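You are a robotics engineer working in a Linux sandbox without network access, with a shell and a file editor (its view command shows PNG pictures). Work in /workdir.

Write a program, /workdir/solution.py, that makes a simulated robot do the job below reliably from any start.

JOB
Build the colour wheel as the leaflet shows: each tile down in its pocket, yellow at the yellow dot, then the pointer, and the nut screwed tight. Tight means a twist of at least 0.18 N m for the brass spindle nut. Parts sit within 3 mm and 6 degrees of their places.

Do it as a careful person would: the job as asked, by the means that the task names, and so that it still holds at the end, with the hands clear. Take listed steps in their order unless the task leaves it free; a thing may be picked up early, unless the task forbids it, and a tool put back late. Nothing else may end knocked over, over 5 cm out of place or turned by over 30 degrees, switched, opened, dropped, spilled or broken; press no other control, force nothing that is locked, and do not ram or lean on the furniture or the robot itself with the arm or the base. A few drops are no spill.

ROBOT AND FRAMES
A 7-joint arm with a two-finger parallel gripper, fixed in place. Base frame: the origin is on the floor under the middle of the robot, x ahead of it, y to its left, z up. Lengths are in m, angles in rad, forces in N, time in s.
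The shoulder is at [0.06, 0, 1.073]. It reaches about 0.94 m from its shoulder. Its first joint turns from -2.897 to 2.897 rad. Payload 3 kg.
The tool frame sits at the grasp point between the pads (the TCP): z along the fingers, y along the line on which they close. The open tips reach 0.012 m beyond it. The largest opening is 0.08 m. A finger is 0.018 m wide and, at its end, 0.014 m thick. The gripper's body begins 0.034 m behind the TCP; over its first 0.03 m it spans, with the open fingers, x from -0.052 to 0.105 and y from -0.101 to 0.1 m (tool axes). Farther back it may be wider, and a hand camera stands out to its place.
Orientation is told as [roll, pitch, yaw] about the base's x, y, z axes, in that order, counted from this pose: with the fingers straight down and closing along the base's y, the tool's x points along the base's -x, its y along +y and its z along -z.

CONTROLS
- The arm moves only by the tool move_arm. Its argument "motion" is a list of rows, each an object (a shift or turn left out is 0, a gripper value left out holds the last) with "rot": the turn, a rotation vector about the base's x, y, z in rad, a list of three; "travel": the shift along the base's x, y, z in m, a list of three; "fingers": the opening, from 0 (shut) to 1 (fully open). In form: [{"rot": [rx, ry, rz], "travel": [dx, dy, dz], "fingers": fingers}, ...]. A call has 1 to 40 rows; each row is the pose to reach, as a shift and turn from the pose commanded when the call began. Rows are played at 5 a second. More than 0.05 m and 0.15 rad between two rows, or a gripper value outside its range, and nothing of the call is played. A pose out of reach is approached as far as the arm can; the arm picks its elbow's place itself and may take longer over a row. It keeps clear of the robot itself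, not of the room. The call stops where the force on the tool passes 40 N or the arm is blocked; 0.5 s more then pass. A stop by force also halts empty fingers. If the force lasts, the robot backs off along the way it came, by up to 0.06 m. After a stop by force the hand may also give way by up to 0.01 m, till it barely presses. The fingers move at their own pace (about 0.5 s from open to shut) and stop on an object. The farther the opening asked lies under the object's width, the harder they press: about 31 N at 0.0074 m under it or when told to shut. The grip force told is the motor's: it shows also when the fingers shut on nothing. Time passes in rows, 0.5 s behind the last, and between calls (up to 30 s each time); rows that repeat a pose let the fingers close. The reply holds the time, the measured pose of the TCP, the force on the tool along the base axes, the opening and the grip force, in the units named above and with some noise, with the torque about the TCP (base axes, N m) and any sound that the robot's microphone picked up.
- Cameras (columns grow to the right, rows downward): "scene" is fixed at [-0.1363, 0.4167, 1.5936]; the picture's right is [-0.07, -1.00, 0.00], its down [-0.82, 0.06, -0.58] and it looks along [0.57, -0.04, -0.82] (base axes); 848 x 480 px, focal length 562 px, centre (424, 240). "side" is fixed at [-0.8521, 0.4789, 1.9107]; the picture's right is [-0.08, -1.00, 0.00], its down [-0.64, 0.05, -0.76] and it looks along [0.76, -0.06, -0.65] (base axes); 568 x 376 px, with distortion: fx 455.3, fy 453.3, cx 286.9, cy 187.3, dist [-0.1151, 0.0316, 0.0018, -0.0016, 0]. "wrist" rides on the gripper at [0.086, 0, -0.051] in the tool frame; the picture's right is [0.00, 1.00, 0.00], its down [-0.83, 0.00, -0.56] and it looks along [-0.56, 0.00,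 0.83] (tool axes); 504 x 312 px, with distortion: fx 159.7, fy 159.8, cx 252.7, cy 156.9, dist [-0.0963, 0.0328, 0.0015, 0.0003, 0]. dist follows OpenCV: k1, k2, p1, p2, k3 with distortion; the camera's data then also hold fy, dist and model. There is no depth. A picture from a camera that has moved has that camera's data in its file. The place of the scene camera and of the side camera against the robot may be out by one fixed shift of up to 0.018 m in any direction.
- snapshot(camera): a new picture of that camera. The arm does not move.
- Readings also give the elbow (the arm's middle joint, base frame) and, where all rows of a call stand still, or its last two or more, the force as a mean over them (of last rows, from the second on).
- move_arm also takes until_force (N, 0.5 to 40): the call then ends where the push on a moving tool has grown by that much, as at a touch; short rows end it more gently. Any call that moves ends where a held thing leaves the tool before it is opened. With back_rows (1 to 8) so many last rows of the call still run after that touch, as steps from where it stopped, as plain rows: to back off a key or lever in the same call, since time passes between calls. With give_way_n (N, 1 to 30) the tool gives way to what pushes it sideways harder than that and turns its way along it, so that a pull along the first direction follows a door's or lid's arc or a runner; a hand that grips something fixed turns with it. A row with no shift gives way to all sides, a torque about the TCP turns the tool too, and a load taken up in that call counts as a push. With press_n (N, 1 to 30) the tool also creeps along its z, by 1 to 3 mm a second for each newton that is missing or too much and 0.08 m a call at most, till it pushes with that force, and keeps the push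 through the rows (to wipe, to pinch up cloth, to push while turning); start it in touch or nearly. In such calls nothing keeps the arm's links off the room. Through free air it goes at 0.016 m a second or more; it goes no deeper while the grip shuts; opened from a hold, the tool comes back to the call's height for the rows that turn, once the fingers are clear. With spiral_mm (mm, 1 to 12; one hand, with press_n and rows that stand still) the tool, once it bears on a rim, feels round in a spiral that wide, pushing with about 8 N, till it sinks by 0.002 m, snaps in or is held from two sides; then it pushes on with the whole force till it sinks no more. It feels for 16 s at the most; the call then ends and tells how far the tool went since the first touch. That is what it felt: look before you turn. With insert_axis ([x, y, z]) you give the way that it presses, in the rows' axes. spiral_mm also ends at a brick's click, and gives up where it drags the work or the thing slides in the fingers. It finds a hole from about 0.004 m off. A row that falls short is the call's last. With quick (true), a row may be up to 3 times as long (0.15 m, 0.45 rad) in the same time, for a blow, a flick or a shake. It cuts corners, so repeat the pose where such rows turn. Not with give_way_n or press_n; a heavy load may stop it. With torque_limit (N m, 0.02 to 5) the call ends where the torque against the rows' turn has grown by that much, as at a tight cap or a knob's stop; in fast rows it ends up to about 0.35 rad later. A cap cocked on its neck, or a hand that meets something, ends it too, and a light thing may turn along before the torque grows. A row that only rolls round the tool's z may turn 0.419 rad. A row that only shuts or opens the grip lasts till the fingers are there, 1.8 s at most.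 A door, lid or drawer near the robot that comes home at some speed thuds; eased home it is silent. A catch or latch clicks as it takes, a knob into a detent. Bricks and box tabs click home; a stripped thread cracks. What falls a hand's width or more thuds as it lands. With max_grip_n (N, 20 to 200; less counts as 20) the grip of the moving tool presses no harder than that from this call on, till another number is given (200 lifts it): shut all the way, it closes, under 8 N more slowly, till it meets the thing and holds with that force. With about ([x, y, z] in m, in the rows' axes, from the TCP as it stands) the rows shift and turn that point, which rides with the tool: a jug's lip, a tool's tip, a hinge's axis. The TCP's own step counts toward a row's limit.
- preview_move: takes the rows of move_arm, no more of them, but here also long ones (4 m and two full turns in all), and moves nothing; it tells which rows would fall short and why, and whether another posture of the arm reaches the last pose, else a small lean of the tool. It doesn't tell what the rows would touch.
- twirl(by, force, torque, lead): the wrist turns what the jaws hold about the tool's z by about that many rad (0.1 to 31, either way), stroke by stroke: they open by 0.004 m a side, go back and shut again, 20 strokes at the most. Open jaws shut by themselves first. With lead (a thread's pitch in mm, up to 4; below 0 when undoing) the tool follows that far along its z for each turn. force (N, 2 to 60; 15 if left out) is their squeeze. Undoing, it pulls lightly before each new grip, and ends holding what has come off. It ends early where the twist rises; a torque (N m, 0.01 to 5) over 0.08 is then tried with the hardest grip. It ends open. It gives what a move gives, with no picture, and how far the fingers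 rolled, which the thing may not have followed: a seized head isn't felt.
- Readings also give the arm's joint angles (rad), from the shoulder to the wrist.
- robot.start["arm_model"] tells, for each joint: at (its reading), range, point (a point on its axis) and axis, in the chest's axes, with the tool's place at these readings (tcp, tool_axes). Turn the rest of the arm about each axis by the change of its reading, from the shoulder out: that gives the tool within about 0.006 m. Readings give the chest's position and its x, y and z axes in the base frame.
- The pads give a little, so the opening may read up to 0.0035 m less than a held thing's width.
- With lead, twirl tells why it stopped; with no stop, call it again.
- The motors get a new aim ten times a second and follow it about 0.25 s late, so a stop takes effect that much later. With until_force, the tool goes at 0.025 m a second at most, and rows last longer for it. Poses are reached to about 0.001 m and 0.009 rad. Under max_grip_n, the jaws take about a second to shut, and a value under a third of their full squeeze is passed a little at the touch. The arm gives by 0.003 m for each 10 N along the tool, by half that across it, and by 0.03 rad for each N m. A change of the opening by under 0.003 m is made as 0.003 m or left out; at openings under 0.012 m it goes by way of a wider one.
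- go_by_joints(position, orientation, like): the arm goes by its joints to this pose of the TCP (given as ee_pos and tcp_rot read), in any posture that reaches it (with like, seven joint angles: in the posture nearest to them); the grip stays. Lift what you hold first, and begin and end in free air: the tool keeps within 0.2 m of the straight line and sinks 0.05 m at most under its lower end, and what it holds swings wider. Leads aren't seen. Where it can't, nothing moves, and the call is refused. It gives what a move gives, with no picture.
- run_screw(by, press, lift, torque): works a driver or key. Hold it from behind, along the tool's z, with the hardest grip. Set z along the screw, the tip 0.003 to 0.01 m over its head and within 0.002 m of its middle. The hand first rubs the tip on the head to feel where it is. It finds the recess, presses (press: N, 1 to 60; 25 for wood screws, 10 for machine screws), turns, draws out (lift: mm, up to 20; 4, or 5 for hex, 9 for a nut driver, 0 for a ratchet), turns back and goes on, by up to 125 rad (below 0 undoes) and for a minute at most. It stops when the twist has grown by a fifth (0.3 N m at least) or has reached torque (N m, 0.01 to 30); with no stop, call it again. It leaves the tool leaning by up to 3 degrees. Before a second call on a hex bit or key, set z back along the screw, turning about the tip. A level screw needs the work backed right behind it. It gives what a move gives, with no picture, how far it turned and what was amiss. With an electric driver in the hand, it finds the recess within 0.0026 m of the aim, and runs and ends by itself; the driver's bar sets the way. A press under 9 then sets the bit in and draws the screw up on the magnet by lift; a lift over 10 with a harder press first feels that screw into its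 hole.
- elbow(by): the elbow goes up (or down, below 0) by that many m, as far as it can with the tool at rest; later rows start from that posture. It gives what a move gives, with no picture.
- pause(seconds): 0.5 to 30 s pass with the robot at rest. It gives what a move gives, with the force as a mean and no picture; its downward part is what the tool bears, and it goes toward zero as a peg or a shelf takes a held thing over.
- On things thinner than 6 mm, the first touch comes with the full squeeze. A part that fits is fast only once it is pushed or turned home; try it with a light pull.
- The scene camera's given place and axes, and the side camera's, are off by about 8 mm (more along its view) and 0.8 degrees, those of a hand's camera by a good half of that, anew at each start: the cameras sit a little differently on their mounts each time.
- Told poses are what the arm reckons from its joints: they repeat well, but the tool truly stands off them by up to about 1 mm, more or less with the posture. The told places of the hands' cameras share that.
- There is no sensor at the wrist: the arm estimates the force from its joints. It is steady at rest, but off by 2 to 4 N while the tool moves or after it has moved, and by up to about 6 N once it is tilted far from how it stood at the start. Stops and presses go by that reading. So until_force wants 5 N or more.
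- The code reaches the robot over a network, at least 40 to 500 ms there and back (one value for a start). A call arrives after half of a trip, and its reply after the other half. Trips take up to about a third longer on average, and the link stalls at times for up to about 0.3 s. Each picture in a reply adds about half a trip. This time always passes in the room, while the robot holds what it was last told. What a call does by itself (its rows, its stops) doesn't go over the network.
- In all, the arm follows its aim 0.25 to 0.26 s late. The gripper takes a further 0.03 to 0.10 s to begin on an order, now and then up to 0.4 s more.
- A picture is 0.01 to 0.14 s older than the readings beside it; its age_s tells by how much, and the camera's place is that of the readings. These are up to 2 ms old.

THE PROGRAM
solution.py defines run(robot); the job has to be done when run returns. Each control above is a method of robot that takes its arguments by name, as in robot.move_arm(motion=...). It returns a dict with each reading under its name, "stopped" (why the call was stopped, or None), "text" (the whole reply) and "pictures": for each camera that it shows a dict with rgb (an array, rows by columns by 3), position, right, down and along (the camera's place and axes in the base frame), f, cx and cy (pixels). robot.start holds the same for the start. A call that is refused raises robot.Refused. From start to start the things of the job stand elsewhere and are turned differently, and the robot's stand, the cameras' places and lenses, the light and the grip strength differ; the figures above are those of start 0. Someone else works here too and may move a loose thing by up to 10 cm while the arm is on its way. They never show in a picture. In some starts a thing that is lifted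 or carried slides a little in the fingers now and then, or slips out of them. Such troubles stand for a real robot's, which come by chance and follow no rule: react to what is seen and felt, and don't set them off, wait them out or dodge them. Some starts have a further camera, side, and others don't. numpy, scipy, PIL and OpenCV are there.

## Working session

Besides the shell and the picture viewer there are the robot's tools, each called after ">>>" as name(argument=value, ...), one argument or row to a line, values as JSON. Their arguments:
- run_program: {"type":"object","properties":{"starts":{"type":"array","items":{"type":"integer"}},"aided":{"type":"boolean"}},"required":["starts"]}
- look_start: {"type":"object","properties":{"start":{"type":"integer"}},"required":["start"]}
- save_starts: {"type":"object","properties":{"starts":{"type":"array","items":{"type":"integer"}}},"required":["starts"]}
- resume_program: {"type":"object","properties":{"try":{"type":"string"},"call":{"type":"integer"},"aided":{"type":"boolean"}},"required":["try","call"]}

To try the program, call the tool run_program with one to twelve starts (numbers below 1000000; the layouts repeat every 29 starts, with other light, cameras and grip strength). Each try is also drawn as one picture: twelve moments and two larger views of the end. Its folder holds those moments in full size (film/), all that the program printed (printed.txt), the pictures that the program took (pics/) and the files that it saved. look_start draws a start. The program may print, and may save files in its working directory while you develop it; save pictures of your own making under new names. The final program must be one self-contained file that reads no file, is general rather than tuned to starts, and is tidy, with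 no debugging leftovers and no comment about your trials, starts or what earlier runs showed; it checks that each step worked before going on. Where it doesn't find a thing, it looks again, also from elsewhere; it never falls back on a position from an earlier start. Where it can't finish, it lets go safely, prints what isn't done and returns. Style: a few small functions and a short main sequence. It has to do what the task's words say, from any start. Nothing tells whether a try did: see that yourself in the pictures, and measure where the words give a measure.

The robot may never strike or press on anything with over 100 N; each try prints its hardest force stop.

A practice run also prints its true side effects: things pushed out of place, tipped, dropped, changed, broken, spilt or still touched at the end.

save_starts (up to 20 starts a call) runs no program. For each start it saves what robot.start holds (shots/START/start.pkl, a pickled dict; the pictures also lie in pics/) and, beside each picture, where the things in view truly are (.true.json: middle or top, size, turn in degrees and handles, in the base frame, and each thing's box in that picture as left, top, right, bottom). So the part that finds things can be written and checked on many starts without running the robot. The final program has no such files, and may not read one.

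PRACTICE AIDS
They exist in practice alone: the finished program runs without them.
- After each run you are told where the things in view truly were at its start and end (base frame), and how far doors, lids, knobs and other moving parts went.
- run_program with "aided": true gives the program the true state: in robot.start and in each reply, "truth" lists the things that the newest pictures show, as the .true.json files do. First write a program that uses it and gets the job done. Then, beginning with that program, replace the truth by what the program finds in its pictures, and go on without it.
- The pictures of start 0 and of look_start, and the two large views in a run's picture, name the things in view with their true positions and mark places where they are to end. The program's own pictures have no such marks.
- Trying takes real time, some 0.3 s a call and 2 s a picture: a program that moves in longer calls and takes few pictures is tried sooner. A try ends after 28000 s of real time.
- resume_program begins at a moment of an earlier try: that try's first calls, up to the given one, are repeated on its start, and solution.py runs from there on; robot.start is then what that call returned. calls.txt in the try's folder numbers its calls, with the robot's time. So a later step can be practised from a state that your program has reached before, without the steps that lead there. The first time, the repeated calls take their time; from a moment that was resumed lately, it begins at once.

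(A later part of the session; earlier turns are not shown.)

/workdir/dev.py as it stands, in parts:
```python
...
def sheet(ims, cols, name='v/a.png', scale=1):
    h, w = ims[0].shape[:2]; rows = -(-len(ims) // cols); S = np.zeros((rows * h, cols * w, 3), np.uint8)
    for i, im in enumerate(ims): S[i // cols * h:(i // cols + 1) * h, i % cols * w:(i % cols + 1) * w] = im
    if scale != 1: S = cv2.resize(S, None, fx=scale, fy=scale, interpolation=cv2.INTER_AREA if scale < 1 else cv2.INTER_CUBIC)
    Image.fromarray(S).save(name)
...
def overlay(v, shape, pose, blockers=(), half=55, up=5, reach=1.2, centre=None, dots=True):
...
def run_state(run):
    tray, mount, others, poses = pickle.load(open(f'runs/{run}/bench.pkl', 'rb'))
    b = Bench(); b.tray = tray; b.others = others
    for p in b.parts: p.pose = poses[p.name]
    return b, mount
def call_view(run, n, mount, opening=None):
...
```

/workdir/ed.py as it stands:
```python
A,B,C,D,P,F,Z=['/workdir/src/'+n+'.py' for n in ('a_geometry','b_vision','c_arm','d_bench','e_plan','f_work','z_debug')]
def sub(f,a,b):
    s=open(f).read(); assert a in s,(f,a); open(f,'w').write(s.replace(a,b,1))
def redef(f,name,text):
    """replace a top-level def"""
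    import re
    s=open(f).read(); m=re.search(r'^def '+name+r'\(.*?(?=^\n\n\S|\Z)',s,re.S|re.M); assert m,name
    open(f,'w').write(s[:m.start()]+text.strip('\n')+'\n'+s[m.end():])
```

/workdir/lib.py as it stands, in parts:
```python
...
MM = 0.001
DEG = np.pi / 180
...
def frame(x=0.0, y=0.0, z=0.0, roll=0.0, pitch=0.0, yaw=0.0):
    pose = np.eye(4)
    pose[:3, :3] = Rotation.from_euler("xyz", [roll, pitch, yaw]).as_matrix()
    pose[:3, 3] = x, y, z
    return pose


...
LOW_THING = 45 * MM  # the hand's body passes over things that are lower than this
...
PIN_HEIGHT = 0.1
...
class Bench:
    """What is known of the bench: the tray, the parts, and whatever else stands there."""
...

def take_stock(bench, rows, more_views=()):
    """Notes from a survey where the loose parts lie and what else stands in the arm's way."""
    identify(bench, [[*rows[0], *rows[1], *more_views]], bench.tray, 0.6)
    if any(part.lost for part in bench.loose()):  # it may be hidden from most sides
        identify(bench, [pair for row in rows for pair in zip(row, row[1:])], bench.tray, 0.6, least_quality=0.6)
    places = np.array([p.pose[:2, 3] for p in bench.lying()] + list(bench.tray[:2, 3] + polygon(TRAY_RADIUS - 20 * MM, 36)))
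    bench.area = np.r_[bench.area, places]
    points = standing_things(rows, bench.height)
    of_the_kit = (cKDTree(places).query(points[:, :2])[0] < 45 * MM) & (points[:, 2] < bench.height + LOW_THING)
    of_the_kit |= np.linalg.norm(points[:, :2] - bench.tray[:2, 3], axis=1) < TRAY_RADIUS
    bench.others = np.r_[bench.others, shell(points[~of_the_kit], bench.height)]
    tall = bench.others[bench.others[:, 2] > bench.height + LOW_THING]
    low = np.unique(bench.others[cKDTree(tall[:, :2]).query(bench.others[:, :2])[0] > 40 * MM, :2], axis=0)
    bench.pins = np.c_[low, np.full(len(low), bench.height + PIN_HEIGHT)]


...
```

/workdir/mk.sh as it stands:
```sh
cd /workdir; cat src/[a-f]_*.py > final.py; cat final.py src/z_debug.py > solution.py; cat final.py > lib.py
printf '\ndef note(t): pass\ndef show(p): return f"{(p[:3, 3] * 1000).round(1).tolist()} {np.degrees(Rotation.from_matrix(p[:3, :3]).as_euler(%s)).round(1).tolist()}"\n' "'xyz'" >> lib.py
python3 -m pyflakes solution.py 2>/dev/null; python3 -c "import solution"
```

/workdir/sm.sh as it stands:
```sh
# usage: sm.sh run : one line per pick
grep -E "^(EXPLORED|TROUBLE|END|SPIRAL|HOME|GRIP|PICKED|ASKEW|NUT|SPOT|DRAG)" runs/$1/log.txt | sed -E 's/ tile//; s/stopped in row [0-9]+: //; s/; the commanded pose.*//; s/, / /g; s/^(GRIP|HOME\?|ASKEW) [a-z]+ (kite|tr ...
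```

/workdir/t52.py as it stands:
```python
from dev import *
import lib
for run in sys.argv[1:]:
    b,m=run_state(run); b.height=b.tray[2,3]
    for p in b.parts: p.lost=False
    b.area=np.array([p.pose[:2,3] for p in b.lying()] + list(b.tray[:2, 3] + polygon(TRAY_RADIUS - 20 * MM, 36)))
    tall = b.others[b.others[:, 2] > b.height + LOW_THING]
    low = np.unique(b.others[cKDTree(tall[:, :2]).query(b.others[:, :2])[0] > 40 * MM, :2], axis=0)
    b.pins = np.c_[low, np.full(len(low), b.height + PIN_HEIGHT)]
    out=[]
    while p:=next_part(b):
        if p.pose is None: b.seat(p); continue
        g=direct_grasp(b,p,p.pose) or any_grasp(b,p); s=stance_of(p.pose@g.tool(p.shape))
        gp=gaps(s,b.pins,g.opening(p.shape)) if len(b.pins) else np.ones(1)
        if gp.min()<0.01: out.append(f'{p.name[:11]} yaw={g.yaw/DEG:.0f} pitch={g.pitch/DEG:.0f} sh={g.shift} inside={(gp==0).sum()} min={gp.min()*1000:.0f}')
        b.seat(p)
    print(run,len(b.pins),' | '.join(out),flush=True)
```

View /workdir/v/a.png

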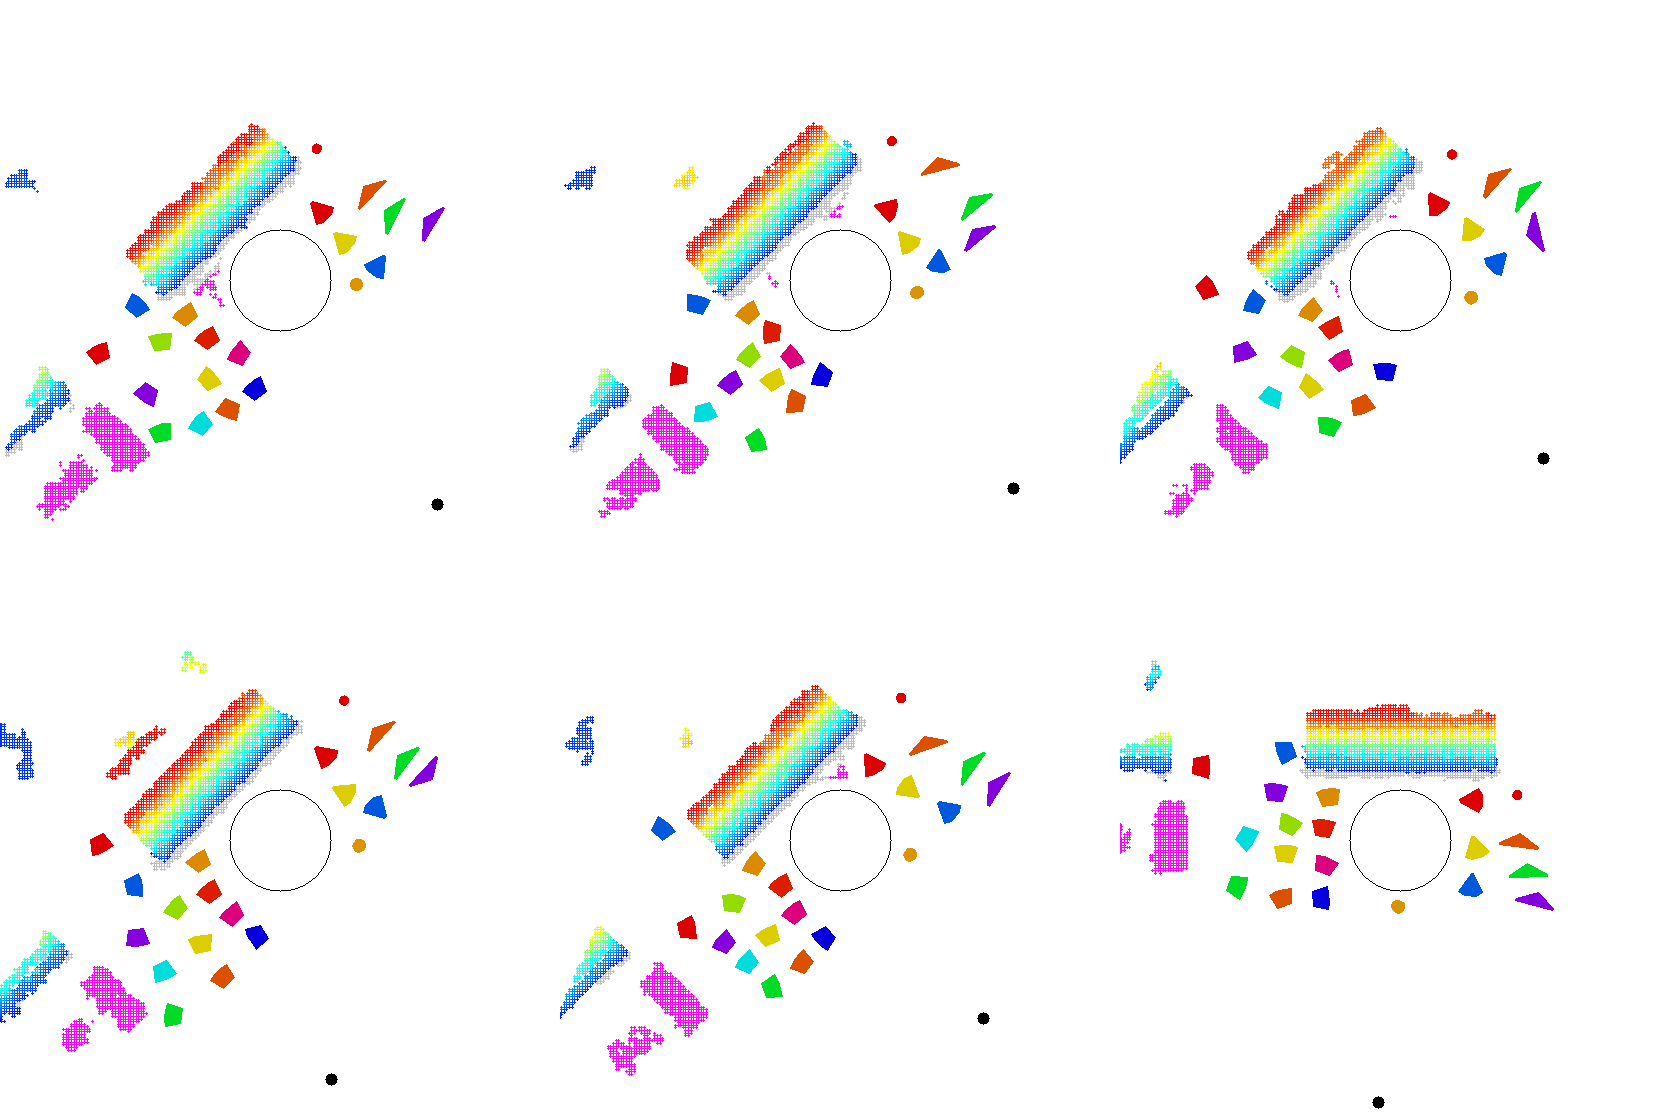

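```bash
cd /workdir && python3 - <<'E'
from ed import *
sub(D,'''    tall = bench.others[bench.others[:, 2] > bench.height + LOW_THING]
    low = np.unique(bench.others[cKDTree(tall[:, :2]).query(bench.others[:, :2])[0] > 40 * MM, :2], axis=0)
    bench.pins = np.c_[low, np.full(len(low), bench.height + PIN_HEIGHT)]
''','''    bench.pins = possible_pins(bench)
''')
sub(D,'''def take_stock(''','''def possible_pins(bench, cell=6 * MM):
    """Points high over the broad, low things that are not of the kit."""
    tall = bench.others[bench.others[:, 2] > bench.height + LOW_THING, :2]
    places = np.unique((bench.others[:, :2] / cell).round(), axis=0) * cell
    places = places[cKDTree(tall).query(places)[0] > 40 * MM]
    places = places[cKDTree(places).query_ball_point(places, 20 * MM, return_length=True) > 17]
    return np.c_[places, np.full(len(places), bench.height + PIN_HEIGHT)]


def take_stock(''')
s=open('t52.py').read(); i=s.index('    tall = '); j=s.index('    out=[]'); open('t52.py','w').write(s[:i]+'    b.pins=possible_pins(b)\n'+s[j:])
E
sh mk.sh; python3 -c "
from lib import *
b=Bench(); print(possible_pins(b).shape); b.others=np.array([[0,0,0.76]]); print(possible_pins(b).shape)"
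(python3 t52.py 018_start0 018_start10 018_start12 018_start14 017_start9 > o1.txt 2>&1 &); python3 t52.py 018_start16 018_start13 017_start1 017_start3 016_start2; sleep 10; cat o1.txt
```

```text
(0, 3)
(0, 3)
018_start16 535 green ring  yaw=60 pitch=0 sh=0 inside=12 min=0 | red ring ti yaw=10 pitch=0 sh=0 inside=0 min=2
018_start13 440 green ring  yaw=230 pitch=0 sh=0 inside=0 min=7
017_start1 558 teal ring t yaw=0 pitch=0 sh=0.028 inside=17 min=0
017_start3 511 
016_start2 384 teal ring t yaw=180 pitch=0 sh=0 inside=5 min=0
018_start0 468 
018_start10 380 
018_start12 560 green ring  yaw=120 pitch=0 sh=0 inside=1 min=0 | amber ring  yaw=0 pitch=0 sh=0 inside=7 min=0
018_start14 518 teal ring t yaw=0 pitch=0 sh=0 inside=0 min=10
017_start9 277 violet ring yaw=180 pitch=0 sh=0 inside=3 min=0
```

```bash
cd /workdir && grep -B1 -H "^TROUBLE.*held thing left" runs/0[01]*/log.txt | grep -v TROUBLE | grep '#' | sed -e 's/ q=.*STOP/ /' -e 's/log.txt-//' | cut -c1-190; grep -H -E "^GRIP" runs/01[5-8]*/log.txt | sed -E 's/log.txt:GRIP//' | awk '{ if ($0 ~ / 0\.[0-4][0-9] \[/) print }' | cut -c1-140
```

```text
runs/011_start17/#217 move_arm 4  t=270.7 p=[0.7529, 0.1371, 0.8299] r=[0.002, -0.649, 2.073] F=[-0.6, -1.0, 0.7] w=0.0  stopped in row 4: the held thing left the tool; the commanded pose is
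runs/012_start17/#214 move_arm 13  t=326.6 p=[0.3063, 0.6188, 0.8277] r=[0.0, 0.0, -2.26] F=[0.2, 0.5, -0.4] w=0.0  stopped in row 3: the held thing left the tool; the commanded pose is now 
runs/012_start22/#187 move_arm 9  t=310.5 p=[0.2187, 0.4626, 0.8282] r=[-0.002, -0.005, 0.744] F=[-0.9, -0.4, -1.5] w=0.0  stopped in row 5: the held thing left the tool; the commanded pose 
runs/015_start4/#175 move_arm 15  t=267.0 p=[0.4805, 0.3113, 0.8265] r=[-0.005, -0.005, 2.513] F=[-1.2, 0.7, -0.2] w=0.0  stopped in row 1: the held thing left the tool; the commanded pose i
runs/015_start5/#92 move_arm 2  t=169.9 p=[0.5041, -0.1761, 0.8096] r=[0.0, 0.005, -1.939] F=[1.0, -1.3, 0.5] w=0.0  stopped in row 2: the held thing left the tool; the commanded pose is now
runs/015_start8/#133 move_arm 14  t=310.8 p=[0.4837, 0.373, 0.832] r=[-0.002, 0.002, -0.794] F=[-0.6, -0.2, 0.4] w=0.0  stopped in row 14: the held thing left the tool; the commanded pose is
runs/016_start4/#140 move_arm 11  t=215.4 p=[0.5225, -0.4239, 0.8277] r=[0.0, 0.003, 1.473] F=[-1.5, -1.8, -0.9] Tz=-0.06 w=0.0  stopped in row 1: the held thing left the tool; the commanded
runs/017_start11/#349 move_arm 2  t=588.8 p=[0.7639, 0.2833, 0.805] r=[0.003, 0.876, 2.709] F=[-4.3, 2.0, -0.8] Tz=-0.01 w=0.0  stopped in row 2: the held thing left the tool; the commanded 
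runs/018_start13/#194 move_arm 4  t=320.0 p=[0.0742, 0.6238, 0.823] r=[-0.002, 0.005, 2.976] F=[-0.5, 0.9, 0.3] Tz=-0.29 w=0.0  stopped in row 4: the held thing left the tool; the commanded 
runs/016_start26/ green triangle tile 0.16 [0.0, -0.0, 0.0] [0.0, 0.0, 0.0]
runs/016_start26/ green triangle tile 0.35 [-0.0, -0.0, 0.0] [0.0, 0.0, -0.0]
runs/016_start6/ orange ring tile 0.49 [0.0, -0.9, -0.6] [0.0, 0.1, -0.9]
runs/017_start3/ red ring tile 0.49 [-0.8, 0.7, -0.5] [-0.0, 1.1, 0.4]
runs/018_start13/ nut 0.00 [0.0, 0.0, 0.0] [-0.0, 0.0, -0.0]
runs/018_start15/ red kite tile 0.32 [0.0, 0.0, 0.0] [0.0, 0.0, -0.0]
runs/018_start5/ magenta ring tile 0.44 [-0.3, 0.3, 0.2] [-0.0, 0.3, 0.1]
```

>>> run_program(
  starts=[45,17,18,19,20,21,22,23],
)

```text
start 45: the program ran to its end; ended at 910 s after 426 calls; force stops 0; side effects: none; picture: runs/019_start45/film.png
truly, at the start (base frame, m): yellow ring tile middle [0.318, 0.478, 0.754], turned -61.0 degrees; amber ring tile middle [0.487, 0.54, 0.754], turned -50.0 degrees; orange ring tile middle [0.246, 0.442, 0.754], turned -5.0 degrees; vermilion ring tile middle [0.436, 0.489, 0.754], turned -64.0 degrees; red ring tile middle [0.301, 0.722, 0.754], turned 51.0 degrees; magenta ring tile middle [0.387, 0.433, 0.754], turned -59.0 degrees; violet ring tile middle [0.304, 0.599, 0.754], turned 81.0 degrees; indigo ring tile middle [0.329, 0.359, 0.754], turned -50.0 degrees; blue ring tile middle [0.462, 0.631, 0.754], turned 9.0 degrees; teal ring tile middle [0.203, 0.534, 0.754], turned 139.0 degrees; green ring tile middle [0.194, 0.624, 0.754], turned -49.0 degrees; lime ring tile middle [0.368, 0.546, 0.754], turned -47.0 degrees; yellow kite tile middle [0.69, 0.203, 0.754],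 turned -30.0 degrees; orange triangle tile middle [0.78, 0.139, 0.754], turned 120.0 degrees; red kite tile middle [0.741, 0.261, 0.754], turned 49.0 degrees; violet triangle tile middle [0.665, 0.029, 0.754], turned 123.0 degrees
truly, at the end (base frame, m): yellow ring tile middle [0.61, 0.394, 0.776], turned -45.0 degrees; amber ring tile middle [0.634, 0.352, 0.776], turned -74.0 degrees; orange ring tile middle [0.634, 0.305, 0.776], turned -105.0 degrees; vermilion ring tile middle [0.61, 0.263, 0.776], turned -134.0 degrees; red ring tile middle [0.569, 0.239, 0.776], turned -164.0 degrees; magenta ring tile middle [0.521, 0.239, 0.776], turned 165.0 degrees; violet ring tile middle [0.48, 0.263, 0.776], turned 135.0 degrees; indigo ring tile middle [0.456, 0.303, 0.776], turned 106.0 degrees; blue ring tile middle [0.456, 0.352, 0.776], turned 75.0 degrees; teal ring tile middle [0.479, 0.393, 0.776], turned 45.0 degrees; green ring tile middle [0.521, 0.417, 0.776], turned 15.0 degrees; lime ring tile middle [0.568, 0.417, 0.776], turned -14.0 degrees; yellow kite tile middle [0.57, 0.354, 0.776], turned -45.0 degrees; orange triangle tile middle [0.596, 0.315, 0.776], turned -105.0 degrees; red kite tile middle [0.554, 0.294, 0.776], turned -165.0 degrees; violet triangle tile middle [0.508, 0.29, 0.776], turned 136.0 degrees
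The colour wheel is built and the nut is tight.

start 17: the program ran to its end; ended at 1491 s after 871 calls; force stops 0; side effects: none; picture: runs/019_start17/film.png
truly, at the start (base frame, m): yellow ring tile middle [0.275, 0.527, 0.754], turned -32.0 degrees; amber ring tile middle [0.436, 0.559, 0.754], turned -45.0 degrees; orange ring tile middle [0.196, 0.49, 0.754], turned 123.0 degrees; vermilion ring tile middle [0.398, 0.5, 0.754], turned -45.0 degrees; red ring tile middle [0.416, 0.695, 0.754], turned 39.0 degrees; magenta ring tile middle [0.351, 0.451, 0.754], turned -50.0 degrees; violet ring tile middle [0.29, 0.656, 0.754], turned -17.0 degrees; indigo ring tile middle [0.297, 0.408, 0.754], turned -66.0 degrees; blue ring tile middle [0.398, 0.622, 0.754], turned -46.0 degrees; teal ring tile middle [0.228, 0.614, 0.754], turned 160.0 degrees; green ring tile middle [0.098, 0.611, 0.754], turned 164.0 degrees; lime ring tile middle [0.345, 0.569, 0.754], turned -38.0 degrees; yellow kite tile middle [0.616, 0.193, 0.754], turned -15.0 degrees; orange triangle tile middle [0.753, 0.146, 0.754], turned -31.0 degrees; red kite tile middle [0.698, 0.275, 0.754], turned 150.0 degrees; violet triangle tile middle [0.655, 0.036, 0.754], turned -58.0 degrees
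truly, at the end (base frame, m): yellow ring tile middle [0.584, 0.426, 0.776], turned -42.0 degrees; amber ring tile middle [0.609, 0.386, 0.776], turned -73.0 degrees; orange ring tile middle [0.611, 0.339, 0.776], turned -102.0 degrees; vermilion ring tile middle [0.589, 0.297, 0.776], turned -132.0 degrees; red ring tile middle [0.548, 0.27, 0.776], turned -162.0 degrees; magenta ring tile middle [0.501, 0.268, 0.776], turned 168.0 degrees; violet ring tile middle [0.459, 0.29, 0.776], turned 138.0 degrees; indigo ring tile middle [0.433, 0.331, 0.776], turned 108.0 degrees; blue ring tile middle [0.431, 0.378, 0.776], turned 77.0 degrees; teal ring tile middle [0.453, 0.42, 0.776], turned 48.0 degrees; green ring tile middle [0.493, 0.446, 0.776], turned 18.0 degrees; lime ring tile middle [0.541, 0.448, 0.776], turned -12.0 degrees; yellow kite tile middle [0.545, 0.385, 0.776], turned -43.0 degrees; orange triangle tile middle [0.572, 0.348, 0.776], turned -103.0 degrees; red kite tile middle [0.532, 0.324, 0.776], turned -162.0 degrees; violet triangle tile middle [0.485, 0.319, 0.776], turned 138.0 degrees
the arm did not get there (stopped in row 5: the held thing left the tool; the commanded pose is now the measured one); trying again
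the nut is no longer where it was; trying again
the nut was not found; trying again
the nut was not found; trying again
the nut was not found; trying again
the nut was not found; trying again
the nut was not found; trying again
the nut was not found; trying again
the nut was not found; trying again
the nut was not found; trying again
the nut was not found; trying again
the nut was not found; trying again
the nut was not found; trying again
the nut was not found; trying again
Stopping: the nut could not be put in its place
Not done: nut

start 18: the program ran to its end; ended at 878 s after 418 calls; force stops 0; side effects: none; picture: runs/019_start18/film.png
truly, at the start (base frame, m): yellow ring tile middle [0.235, 0.495, 0.754], turned -60.0 degrees; amber ring tile middle [0.403, 0.526, 0.754], turned -38.0 degrees; orange ring tile middle [0.15, 0.465, 0.754], turned 123.0 degrees; vermilion ring tile middle [0.362, 0.482, 0.754], turned -49.0 degrees; red ring tile middle [0.387, 0.754, 0.754], turned 79.0 degrees; magenta ring tile middle [0.293, 0.436, 0.754], turned -86.0 degrees; violet ring tile middle [0.239, 0.731, 0.754], turned -48.0 degrees; indigo ring tile middle [0.219, 0.374, 0.754], turned -101.0 degrees; blue ring tile middle [0.336, 0.625, 0.754], turned 88.0 degrees; teal ring tile middle [0.164, 0.62, 0.754], turned 11.0 degrees; green ring tile middle [0.1, 0.527, 0.754], turned 155.0 degrees; lime ring tile middle [0.281, 0.554, 0.754], turned -43.0 degrees; yellow kite tile middle [0.613, 0.19, 0.754], turned -29.0 degrees; orange triangle tile middle [0.702, 0.106, 0.754], turned -48.0 degrees; red kite tile middle [0.659, 0.278, 0.754], turned -123.0 degrees; violet triangle tile middle [0.587, 0.031, 0.754], turned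 -69.0 degrees
truly, at the end (base frame, m): yellow ring tile middle [0.542, 0.388, 0.776], turned -50.0 degrees; amber ring tile middle [0.563, 0.343, 0.776], turned -80.0 degrees; orange ring tile middle [0.558, 0.297, 0.776], turned -110.0 degrees; vermilion ring tile middle [0.531, 0.257, 0.776], turned -140.0 degrees; red ring tile middle [0.488, 0.237, 0.776], turned -170.0 degrees; magenta ring tile middle [0.44, 0.241, 0.776], turned 160.0 degrees; violet ring tile middle [0.401, 0.269, 0.776], turned 130.0 degrees; indigo ring tile middle [0.381, 0.312, 0.776], turned 100.0 degrees; blue ring tile middle [0.385, 0.359, 0.776], turned 70.0 degrees; teal ring tile middle [0.412, 0.398, 0.776], turned 41.0 degrees; green ring tile middle [0.456, 0.419, 0.776], turned 10.0 degrees; lime ring tile middle [0.503, 0.414, 0.776], turned -20.0 degrees; yellow kite tile middle [0.499, 0.351, 0.776], turned -50.0 degrees; orange triangle tile middle [0.522, 0.31, 0.776], turned -110.0 degrees; red kite tile middle [0.478, 0.293, 0.776], turned -170.0 degrees; violet triangle tile middle [0.431, 0.294, 0.776], turned 130.0 degrees
the vermilion ring tile has moved; trying again
The colour wheel is built and the nut is tight.

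start 19: the program ran to its end; ended at 822 s after 434 calls; force stops 0; side effects: none; picture: runs/019_start19/film.png
truly, at the start (base frame, m): yellow ring tile middle [0.227, 0.422, 0.754], turned -44.0 degrees; amber ring tile middle [0.426, 0.45, 0.754], turned -165.0 degrees; orange ring tile middle [0.187, 0.365, 0.754], turned -94.0 degrees; vermilion ring tile middle [0.362, 0.414, 0.754], turned -49.0 degrees; red ring tile middle [0.444, 0.647, 0.754], turned 122.0 degrees; magenta ring tile middle [0.315, 0.353, 0.754], turned -65.0 degrees; violet ring tile middle [0.198, 0.631, 0.754], turned -66.0 degrees; indigo ring tile middle [0.254, 0.294, 0.754], turned -35.0 degrees; blue ring tile middle [0.404, 0.555, 0.754], turned -23.0 degrees; teal ring tile middle [0.15, 0.499, 0.754], turned -73.0 degrees; green ring tile middle [0.09, 0.444, 0.754], turned 154.0 degrees; lime ring tile middle [0.301, 0.497, 0.754], turned -35.0 degrees; yellow kite tile middle [0.58, 0.117, 0.754], turned 38.0 degrees; orange triangle tile middle [0.726, 0.029, 0.754], turned -54.0 degrees; red kite tile middle [0.669, 0.169, 0.754], turned 142.0 degrees; violet triangle tile middle [0.629, -0.082, 0.754], turned -51.0 degrees
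truly, at the end (base frame, m): yellow ring tile middle [0.539, 0.324, 0.776], turned -46.0 degrees; amber ring tile middle [0.563, 0.283, 0.776], turned -74.0 degrees; orange ring tile middle [0.562, 0.236, 0.776], turned -105.0 degrees; vermilion ring tile middle [0.538, 0.194, 0.776], turned -136.0 degrees; red ring tile middle [0.497, 0.17, 0.776], turned -165.0 degrees; magenta ring tile middle [0.449, 0.17, 0.776], turned 165.0 degrees; violet ring tile middle [0.408, 0.194, 0.776], turned 135.0 degrees; indigo ring tile middle [0.385, 0.235, 0.776], turned 105.0 degrees; blue ring tile middle [0.384, 0.284, 0.776], turned 75.0 degrees; teal ring tile middle [0.408, 0.325, 0.776], turned 45.0 degrees; green ring tile middle [0.449, 0.349, 0.776], turned 15.0 degrees; lime ring tile middle [0.498, 0.348, 0.776], turned -16.0 degrees; yellow kite tile middle [0.499, 0.284, 0.776], turned -45.0 degrees; orange triangle tile middle [0.525, 0.245, 0.776], turned -105.0 degrees; red kite tile middle [0.483, 0.225, 0.776], turned -166.0 degrees; violet triangle tile middle [0.436, 0.222, 0.776], turned 135.0 degrees
the yellow kite tile has moved; trying again
The colour wheel is built and the nut is tight.

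start 20: the program ran to its end; ended at 793 s after 428 calls; force stops 0; side effects: none; picture: runs/019_start20/film.png
truly, at the start (base frame, m): yellow ring tile middle [0.229, 0.543, 0.754], turned -27.0 degrees; amber ring tile middle [0.403, 0.614, 0.754], turned -37.0 degrees; orange ring tile middle [0.158, 0.501, 0.754], turned -99.0 degrees; vermilion ring tile middle [0.351, 0.554, 0.754], turned -47.0 degrees; red ring tile middle [0.261, 0.78, 0.754], turned 114.0 degrees; magenta ring tile middle [0.308, 0.484, 0.754], turned 158.0 degrees; violet ring tile middle [0.115, 0.68, 0.754], turned -114.0 degrees; indigo ring tile middle [0.251, 0.429, 0.754], turned -37.0 degrees; blue ring tile middle [0.342, 0.681, 0.754], turned 156.0 degrees; teal ring tile middle [0.252, 0.659, 0.754], turned 53.0 degrees; green ring tile middle [0.082, 0.595, 0.754], turned 63.0 degrees; lime ring tile middle [0.306, 0.614, 0.754], turned -41.0 degrees; yellow kite tile middle [0.606, 0.278, 0.754], turned -34.0 degrees; orange triangle tile middle [0.669, 0.204, 0.754], turned -63.0 degrees; red kite tile middle [0.662, 0.34, 0.754], turned -73.0 degrees; violet triangle tile middle [0.559, 0.074, 0.754], turned 137.0 degrees
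truly, at the end (base frame, m): yellow ring tile middle [0.54, 0.467, 0.776], turned -46.0 degrees; amber ring tile middle [0.564, 0.425, 0.776], turned -76.0 degrees; orange ring tile middle [0.563, 0.379, 0.776], turned -105.0 degrees; vermilion ring tile middle [0.539, 0.337, 0.776], turned -135.0 degrees; red ring tile middle [0.498, 0.313, 0.776], turned -165.0 degrees; magenta ring tile middle [0.451, 0.313, 0.776], turned 164.0 degrees; violet ring tile middle [0.409, 0.337, 0.776], turned 135.0 degrees; indigo ring tile middle [0.386, 0.378, 0.776], turned 105.0 degrees; blue ring tile middle [0.386, 0.426, 0.776], turned 75.0 degrees; teal ring tile middle [0.409, 0.467, 0.776], turned 45.0 degrees; green ring tile middle [0.451, 0.492, 0.776], turned 15.0 degrees; lime ring tile middle [0.499, 0.491, 0.776], turned -15.0 degrees; yellow kite tile middle [0.499, 0.428, 0.776], turned -45.0 degrees; orange triangle tile middle [0.525, 0.388, 0.776], turned -105.0 degrees; red kite tile middle [0.484, 0.367, 0.776], turned -165.0 degrees; violet triangle tile middle [0.437, 0.365, 0.776], turned 135.0 degrees
the arm did not get there (stopped in row 4: the held thing left the tool; the commanded pose is now the measured one); trying again
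The colour wheel is built and the nut is tight.

start 21: the program ran to its end; ended at 1099 s after 511 calls; force stops 0; side effects: none; picture: runs/019_start21/film.png
truly, at the start (base frame, m): yellow ring tile middle [0.683, 0.236, 0.754], turned -104.0 degrees; amber ring tile middle [0.823, 0.158, 0.754], turned -86.0 degrees; orange ring tile middle [0.579, 0.237, 0.754], turned -95.0 degrees; vermilion ring tile middle [0.75, 0.149, 0.754], turned -19.0 degrees; red ring tile middle [0.901, 0.257, 0.754], turned -149.0 degrees; magenta ring tile middle [0.657, 0.125, 0.754], turned -86.0 degrees; violet ring tile middle [0.797, 0.368, 0.754], turned -28.0 degrees; indigo ring tile middle [0.577, 0.124, 0.754], turned -141.0 degrees; blue ring tile middle [0.828, 0.232, 0.754], turned -78.0 degrees; teal ring tile middle [0.681, 0.359, 0.754], turned -83.0 degrees; green ring tile middle [0.586, 0.373, 0.754], turned 142.0 degrees; lime ring tile middle [0.76, 0.225, 0.754], turned -77.0 degrees; yellow kite tile middle [0.684, -0.231, 0.754], turned 27.0 degrees; orange triangle tile middle [0.716, -0.354, 0.754], turned -93.0 degrees; red kite tile middle [0.808, -0.259, 0.754], turned -108.0 degrees; violet triangle tile middle [0.592, -0.364, 0.754], turned -83.0 degrees
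truly, at the end (base frame, m): yellow ring tile middle [0.809, -0.048, 0.776], turned -90.0 degrees; amber ring tile middle [0.798, -0.094, 0.776], turned -120.0 degrees; orange ring tile middle [0.765, -0.128, 0.776], turned -149.0 degrees; vermilion ring tile middle [0.719, -0.142, 0.776], turned -179.0 degrees; red ring tile middle [0.673, -0.13, 0.776], turned 151.0 degrees; magenta ring tile middle [0.638, -0.097, 0.776], turned 121.0 degrees; violet ring tile middle [0.625, -0.051, 0.776], turned 91.0 degrees; indigo ring tile middle [0.636, -0.005, 0.776], turned 61.0 degrees; blue ring tile middle [0.669, 0.029, 0.776], turned 31.0 degrees; teal ring tile middle [0.716, 0.042, 0.776], turned 1.0 degrees; green ring tile middle [0.762, 0.031, 0.776], turned -29.0 degrees; lime ring tile middle [0.796, -0.002, 0.776], turned -59.0 degrees; yellow kite tile middle [0.753, -0.049, 0.776], turned -89.0 degrees; orange triangle tile middle [0.744, -0.095, 0.776], turned -149.0 degrees; red kite tile middle [0.7, -0.082, 0.776], turned 151.0 degrees; violet triangle tile middle [0.664, -0.051, 0.776], turned 91.0 degrees
the red kite tile has shifted in the fingers; trying again
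the arm did not get there (stopped in row 3: the held thing left the tool; the commanded pose is now the measured one); trying again
the arm did not get there (stopped in row 6: the held thing left the tool; the commanded pose is now the measured one); trying again
the magenta ring tile does not seem to sit right; trying again
The colour wheel is built and the nut is tight.

start 22: the program ran to its end; ended at 878 s after 441 calls; force stops 0; side effects: none; picture: runs/019_start22/film.png
truly, at the start (base frame, m): yellow ring tile middle [0.171, 0.475, 0.754], turned -40.0 degrees; amber ring tile middle [0.355, 0.521, 0.754], turned -117.0 degrees; orange ring tile middle [0.095, 0.401, 0.754], turned -8.0 degrees; vermilion ring tile middle [0.295, 0.458, 0.754], turned -45.0 degrees; red ring tile middle [0.312, 0.761, 0.754], turned 45.0 degrees; magenta ring tile middle [0.251, 0.414, 0.754], turned -49.0 degrees; violet ring tile middle [0.108, 0.581, 0.754], turned -142.0 degrees; indigo ring tile middle [0.192, 0.377, 0.754], turned -62.0 degrees; blue ring tile middle [0.259, 0.644, 0.754], turned -163.0 degrees; teal ring tile middle [0.034, 0.618, 0.754], turned 28.0 degrees; green ring tile middle [0.068, 0.502, 0.754], turned -47.0 degrees; lime ring tile middle [0.206, 0.574, 0.754], turned -25.0 degrees; yellow kite tile middle [0.503, 0.185, 0.754], turned -30.0 degrees; orange triangle tile middle [0.679, 0.111, 0.754], turned -41.0 degrees; red kite tile middle [0.561, 0.242, 0.754], turned -60.0 degrees; violet triangle tile middle [0.597, -0.012, 0.754], turned 21.0 degrees
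truly, at the end (base frame, m): yellow ring tile middle [0.464, 0.397, 0.776], turned -44.0 degrees; amber ring tile middle [0.489, 0.357, 0.776], turned -74.0 degrees; orange ring tile middle [0.489, 0.309, 0.776], turned -104.0 degrees; vermilion ring tile middle [0.466, 0.267, 0.776], turned -134.0 degrees; red ring tile middle [0.426, 0.242, 0.776], turned -164.0 degrees; magenta ring tile middle [0.378, 0.241, 0.776], turned 166.0 degrees; violet ring tile middle [0.337, 0.264, 0.776], turned 136.0 degrees; indigo ring tile middle [0.312, 0.305, 0.776], turned 106.0 degrees; blue ring tile middle [0.311, 0.353, 0.776], turned 75.0 degrees; teal ring tile middle [0.334, 0.395, 0.776], turned 46.0 degrees; green ring tile middle [0.375, 0.419, 0.776], turned 16.0 degrees; lime ring tile middle [0.423, 0.42, 0.776], turned -15.0 degrees; yellow kite tile middle [0.425, 0.356, 0.776], turned -43.0 degrees; orange triangle tile middle [0.452, 0.318, 0.776], turned -104.0 degrees; red kite tile middle [0.41, 0.296, 0.776], turned -164.0 degrees; violet triangle tile middle [0.364, 0.293, 0.776], turned 136.0 degrees
the fingers shut to 0.0 mm, which is not the violet triangle tile; trying again
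The colour wheel is built and the nut is tight.

start 23: the program ran to its end; ended at 986 s after 484 calls; force stops 0; side effects: none; picture: runs/019_start23/film.png
truly, at the start (base frame, m): yellow ring tile middle [0.36, 0.445, 0.754], turned -41.0 degrees; amber ring tile middle [0.501, 0.503, 0.754], turned -27.0 degrees; orange ring tile middle [0.284, 0.401, 0.754], turned -28.0 degrees; vermilion ring tile middle [0.467, 0.446, 0.754], turned -47.0 degrees; red ring tile middle [0.507, 0.729, 0.754], turned -118.0 degrees; magenta ring tile middle [0.42, 0.381, 0.754], turned -58.0 degrees; violet ring tile middle [0.302, 0.661, 0.754], turned -88.0 degrees; indigo ring tile middle [0.347, 0.354, 0.754], turned -146.0 degrees; blue ring tile middle [0.449, 0.566, 0.754], turned -134.0 degrees; teal ring tile middle [0.289, 0.556, 0.754], turned 82.0 degrees; green ring tile middle [0.221, 0.472, 0.754], turned -58.0 degrees; lime ring tile middle [0.379, 0.509, 0.754], turned -47.0 degrees; yellow kite tile middle [0.692, 0.149, 0.754], turned -32.0 degrees; orange triangle tile middle [0.825, 0.107, 0.754], turned -51.0 degrees; red kite tile middle [0.768, 0.236, 0.754], turned -33.0 degrees; violet triangle tile middle [0.731, -0.064, 0.754], turned -23.0 degrees
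truly, at the end (base frame, m): yellow ring tile middle [0.641, 0.358, 0.776], turned -45.0 degrees; amber ring tile middle [0.666, 0.318, 0.776], turned -75.0 degrees; orange ring tile middle [0.666, 0.27, 0.776], turned -105.0 degrees; vermilion ring tile middle [0.643, 0.228, 0.776], turned -134.0 degrees; red ring tile middle [0.601, 0.204, 0.776], turned -165.0 degrees; magenta ring tile middle [0.553, 0.204, 0.776], turned 165.0 degrees; violet ring tile middle [0.513, 0.227, 0.776], turned 135.0 degrees; indigo ring tile middle [0.488, 0.268, 0.776], turned 105.0 degrees; blue ring tile middle [0.488, 0.316, 0.776], turned 75.0 degrees; teal ring tile middle [0.511, 0.358, 0.776], turned 45.0 degrees; green ring tile middle [0.553, 0.381, 0.776], turned 15.0 degrees; lime ring tile middle [0.6, 0.382, 0.776], turned -14.0 degrees; yellow kite tile middle [0.603, 0.319, 0.776], turned -44.0 degrees; orange triangle tile middle [0.629, 0.279, 0.776], turned -105.0 degrees; red kite tile middle [0.586, 0.258, 0.776], turned -164.0 degrees; violet triangle tile middle [0.539, 0.254, 0.776], turned 135.0 degrees
the indigo ring tile does not seem to sit right; trying again
the indigo ring tile does not seem to sit right
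The colour wheel is built and the nut is tight.
```

```bash
cd /workdir && c() { sed -e 's/np.float64//g' -e 's/ q=\[[^]]*\]//' -e 's/move_arm/mv/' | cut -c1-200; }; grep -A46 "^PICKED nut" runs/019_start17/log.txt | c | head -70; grep -E "ASKEW|END" runs/019_start17/log.txt
```

```text
PICKED nut [30.0, 0.0] 0 w=0.0286
#379 mv 2  t=557.9 p=[0.4489, 0.2118, 0.8676] r=[-0.002, 0.002, 0.986] F=[-1.4, 0.8, 0.2] Tz=0.09 w=0.0286  
#380 mv 5  t=559.5 p=[0.5069, 0.364, 0.8676] r=[0.002, 0.009, 1.328] F=[1.2, 1.3, -0.7] Tz=-0.08 w=0.0 STOP stopped in row 5: the held thing left the tool; the commanded pose is now the measured one {
TROUBLE the arm did not get there (stopped in row 5: the held thing left the tool; the commanded pose is now the measured one)
#381 mv 1  t=560.3 p=[0.5068, 0.364, 0.8802] r=[0.002, 0.007, 1.328] F=[0.1, 0.0, -1.0] Tz=0.04 w=0.0801  
#382 mv 2  t=561.3 p=[0.4998, 0.3576, 0.8806] r=[0.001, 0.0, 1.585] F=[0.3, -0.9, -1.2] Tz=0.0 w=0.0801  
#383 snap wrist
#384 mv 15  t=565.1 p=[0.499, 0.358, 0.8803] r=[-0.003, -0.002, -0.522] F=[0.5, 0.0, 0.2] Tz=-0.09 w=0.0801  
#385 snap wrist
#386 mv 16  t=569.3 p=[0.4997, 0.3586, 0.8805] r=[-0.004, 0.002, 1.653] F=[-0.8, -0.4, -0.1] Tz=0.03 w=0.0801  
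#387 mv 15  t=573.0 p=[0.4998, 0.3578, 0.8798] r=[0.002, -0.002, -2.601] F=[-0.3, -0.6, 0.2] Tz=-0.04 w=0.0801  
#388 snap wrist
  fit tray ag=0.90 d=[0.2, -0.2, -0.2] [0.0, 0.0, -0.0]
ASKEW nut [-31.0, -2.2, 37.4] [1.5, 26.2, 27.1] 4s
FETCH nut r=0.547 (0, -20, -0.028) 26.0s
#389 mv 19  t=607.5 p=[0.5161, 0.3375, 0.8797] r=[0.024, 0.107, 1.266] F=[0.4, -0.3, -0.4] Tz=0.08 w=0.0801  
#390 mv 1  t=608.3 p=[0.5166, 0.3367, 0.8544] r=[0.024, 0.107, 1.268] F=[0.1, 0.9, -0.1] Tz=0.05 w=0.0801  
#391 mv 1 {'until_force': 8} t=610.3 p=[0.5206, 0.3498, 0.8218] r=[0.024, 0.107, 1.27] F=[-1.1, 0.7, 0.0] Tz=0.02 w=0.0801  
#392 mv 1 {'until_force': 8} t=612.1 p=[0.5157, 0.3378, 0.7959] r=[0.028, 0.107, 1.271] F=[-1.0, 1.8, 1.5] Tz=0.08 w=0.0801  
#393 mv 1  t=617.7 p=[0.5142, 0.3398, 0.7994] r=[0.038, 0.105, 1.271] F=[-8.5, 3.0, 11.8] Tz=-0.06 w=0.0316  
#394 mv 3  t=618.9 p=[0.5157, 0.3369, 0.8546] r=[0.024, 0.108, 1.27] F=[0.2, 2.0, -0.8] Tz=0.12 w=0.0088  
PICKED nut [0.0, -20.0] -0.028 w=0.0088
PLAN nut [567.3, 225.1, 740.4] [0.0, 0.0, 60.4] (60, 0) 0.3s
SPOT [567.3, 225.1, 740.4] [0.0, 0.0, 60.4] 0.3s
#395 mv 5  t=620.9 p=[0.5658, 0.2215, 0.8551] r=[0.01, -0.351, 1.052] F=[-2.1, 0.1, 0.2] Tz=-0.05 w=0.0088  
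#396 mv 1  t=621.7 p=[0.5662, 0.2211, 0.824] r=[0.01, -0.351, 1.052] F=[-0.3, 0.0, 0.3] Tz=0.03 w=0.0088  
#397 mv 2  t=622.6 p=[0.5661, 0.2218, 0.7994] r=[0.012, -0.351, 1.052] F=[-1.1, -0.2, -1.2] Tz=0.09 w=0.0088  
#398 mv 13 {'until_force': 8} t=625.5 p=[0.5659, 0.2218, 0.7737] r=[0.016, -0.358, 1.049] F=[-0.7, -0.5, 0.1] Tz=-0.09 w=0.009 STOP stopped in row 11: the force on the tool changed by as much as was a
#399 mv 1  t=626.5 p=[0.5668, 0.2204, 0.7736] r=[0.012, -0.353, 1.054] F=[0.1, -3.3, 0.2] Tz=0.1 w=0.0187  
#400 mv 3  t=627.7 p=[0.5655, 0.2216, 0.8132] r=[0.014, -0.353, 1.054] F=[-1.0, -0.5, 0.4] Tz=0.06 w=0.019  
PLAN nut [567.3, 225.1, 740.4] [0.0, 0.0, 60.4] (60, 0) 0.3s
#401 mv 1  t=628.9 p=[0.5656, 0.2213, 0.828] r=[0.014, -0.353, 1.056] F=[-1.1, -0.1, -0.2] Tz=-0.05 w=0.052  
#402 mv 11  t=631.7 p=[0.5676, 0.225, 0.8291] r=[0.0, -0.003, 2.103] F=[-0.2, 0.6, -0.5] Tz=0.02 w=0.052  
#403 mv 1  t=632.5 p=[0.5674, 0.2253, 0.8181] r=[0.0, -0.005, 2.102] F=[-1.3, 1.7, 1.1] Tz=0.0 w=0.052  
#404 snap wrist
  fit nut ag=0.28 d=[0.9, -1.1, 0.0] [0.0, 0.0, 0.1]
  fit nut ag=0.24 d=[1.0, -1.1, 0.0] [0.0, 0.0, 0.1]
TROUBLE the nut is no longer where it was
#405 mv 3  t=633.9 p=[0.5673, 0.2248, 0.8655] r=[0.002, -0.003, 2.102] F=[0.0, -0.5, -0.4] Tz=-0.02 w=0.052  
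#406 mv 1  t=635.2 p=[0.5678, 0.2249, 0.8804] r=[0.002, -0.005, 2.099] F=[-0.7, 1.7, -1.2] Tz=-0.06 w=0.0801  
#407 mv 6  t=637.0 p=[0.5587, 0.2214, 0.8805] r=[0.0, -0.003, 1.318] F=[-0.2, 2.1, -0.8] Tz=0.0 w=0.0801  
#408 snap wrist
#409 mv 16  t=641.0 p=[0.5581, 0.2205, 0.8801] r=[0.004, 0.002, -2.861] F=[-0.6, 0.0, -0.3] Tz=0.09 w=0.0801  
#410 snap wrist
#411 mv 16  t=645.0 p=[0.5583, 0.2212, 0.8804] r=[-0.002, 0.0, 1.246] F=[-1.5, 0.2, -0.4] Tz=0.06 w=0.0801  
#412 mv 15  t=648.6 p=[0.5587, 0.2207, 0.8806] r=[0.0, 0.002, -0.784] F=[-0.4, 0.1, 0.6] Tz=0.09 w=0.0801  
#413 elbow 0 {'by': 0.1} t=649.7 p=[0.5588, 0.221, 0.8808] r=[0.0, 0.0, -0.778] F=[-0.5, 0.5, 0.3] Tz=0.04 w=0.0801  {'out of reach, approached as far as the arm can': 'row 1'}
#414 mv 1  t=650.5 p=[0.5578, 0.221, 0.8808] r=[0.0, 0.0, -0.787] F=[0.0, 0.6, 0.3] Tz=-0.08 w=0.0801  
#415 snap wrist
ASKEW nut None 2s
#416 mv 6  t=654.6 p=[0.5574, 0.2204, 1.0801] r=[-0.002, 0.0, -0.787] F=[-0.3, -1.3, -1.3] Tz=0.14 w=0.0  
#417 mv 11  t=657.7 p=[0.2907, 0.3703, 1.0802] r=[-0.005, 0.26, 0.457] F=[0.3, 0.3, -1.1] Tz=0.14 w=0.0  
#418 mv 10  t=660.3 p=[0.0485, 0.5062, 1.0804] r=[-0.002, 0.501, 1.591] F=[-1.2, -0.9, 0.1] Tz=0.14 w=0.0  
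#419 snap wrist
#420 mv 3  t=661.6 p=[0.1579, 0.4965, 1.0801] r=[0.002, 0.501, 1.37] F=[-0.6, -1.5, -2.6] Tz=0.17 w=0.0  
#421 snap wrist
#422 mv 3  t=663.0 p=[0.2635, 0.4636, 1.0802] r=[0.0, 0.501, 1.157] F=[-0.4, -0.7, 0.6] Tz=0.19 w=0.0  
#423 snap wrist
#424 mv 3  t=664.4 p=[0.3588, 0.4085, 1.0799] r=[0.0, 0.499, 0.932] F=[-0.2, -0.4, 0.1] Tz=0.03 w=0.0  
#425 snap wrist
#426 mv 3  t=665.7 p=[0.4402, 0.3343, 1.0803] r=[0.0, 0.499, 0.719] F=[0.1, -0.1, -0.4] Tz=0.07 w=0.0  
#427 snap wrist
#428 mv 3  t=667.1 p=[0.5031, 0.2445, 1.0799] r=[0.0, 0.501, 0.497] F=[0.7, 1.4, 0.1] Tz=0.25 w=0.0  
#429 snap wrist
#430 mv 3  t=668.5 p=[0.5458, 0.1425, 1.0797] r=[0.0, 0.501, 0.283] F=[0.0, 0.7, -0.1] Tz=0.06 w=0.0  
#431 snap wrist
#432 mv 13  t=671.9 p=[0.6097, 0.196, 1.0804] r=[0.0, 0.626, 1.967] F=[-1.5, -1.9, -0.4] Tz=0.22 w=0.0  
#433 mv 12  t=675.0 p=[0.6689, 0.245, 1.0805] r=[-0.005, 0.747, -2.764] F=[-1.3, -1.7, 0.9] Tz=0.12 w=0.0  
ASKEW nut [-31.0, -2.2, 37.4] [1.5, 26.2, 27.1] 4s
ASKEW nut None 2s
ASKEW nut None 2s
ASKEW nut None 2s
ASKEW nut None 3s
ASKEW nut None 3s
ASKEW nut None 3s
ASKEW nut None 2s
ASKEW nut None 3s
ASKEW nut None 2s
ASKEW nut None 3s
ASKEW nut None 2s
ASKEW nut None 3s
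END real 1115s cpu 405s
```

View /workdir/runs/019_start17/film.png

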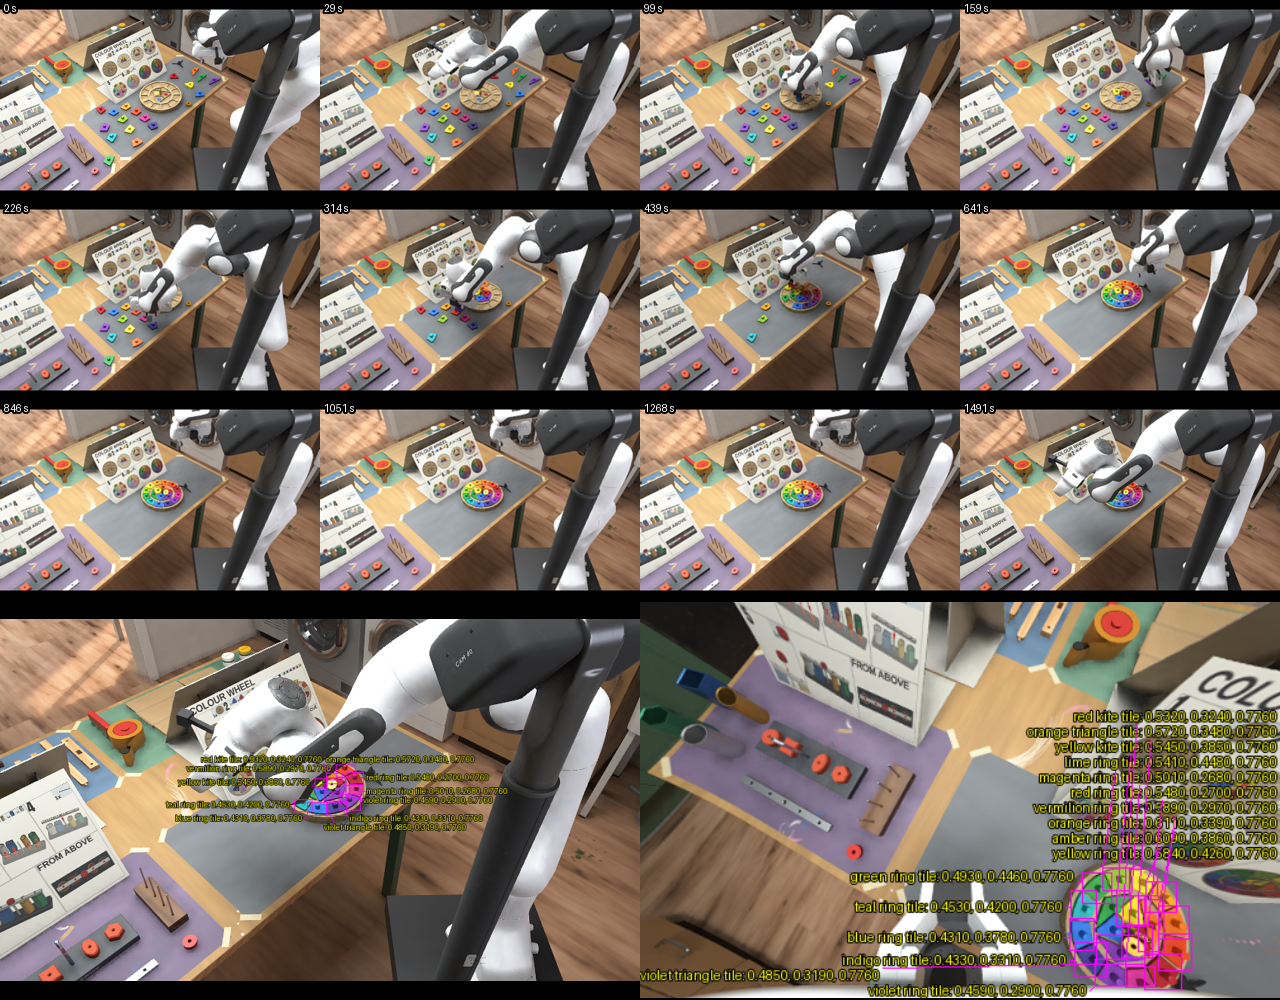

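```bash
cd /workdir && cat > t54.py <<'E'
from dev import *
run='019_start17'; b,m=run_state(run); b.height=b.tray[2,3]
sh=b.parts[-1].shape
ims=[]
for n in (383,385,388):
    v=call_view(run,n,m); pose=b.tray@frame(-.031,-.0022,.0374,1.5*DEG,26.2*DEG,27.1*DEG)
    ims.append(overlay(v,sh,b.tray@frame(z=0.04),half=70,up=4,dots=False))
for n in (408,410,415):
    v=call_view(run,n,m)
    ims.append(overlay(v,sh,b.tray@frame(-0.03,-0.03,z=0.04),half=140,up=2,dots=False))
sheet(ims,3)
E
rm -f v/a.png; python3 t54.py
```

```text
(no output)
```

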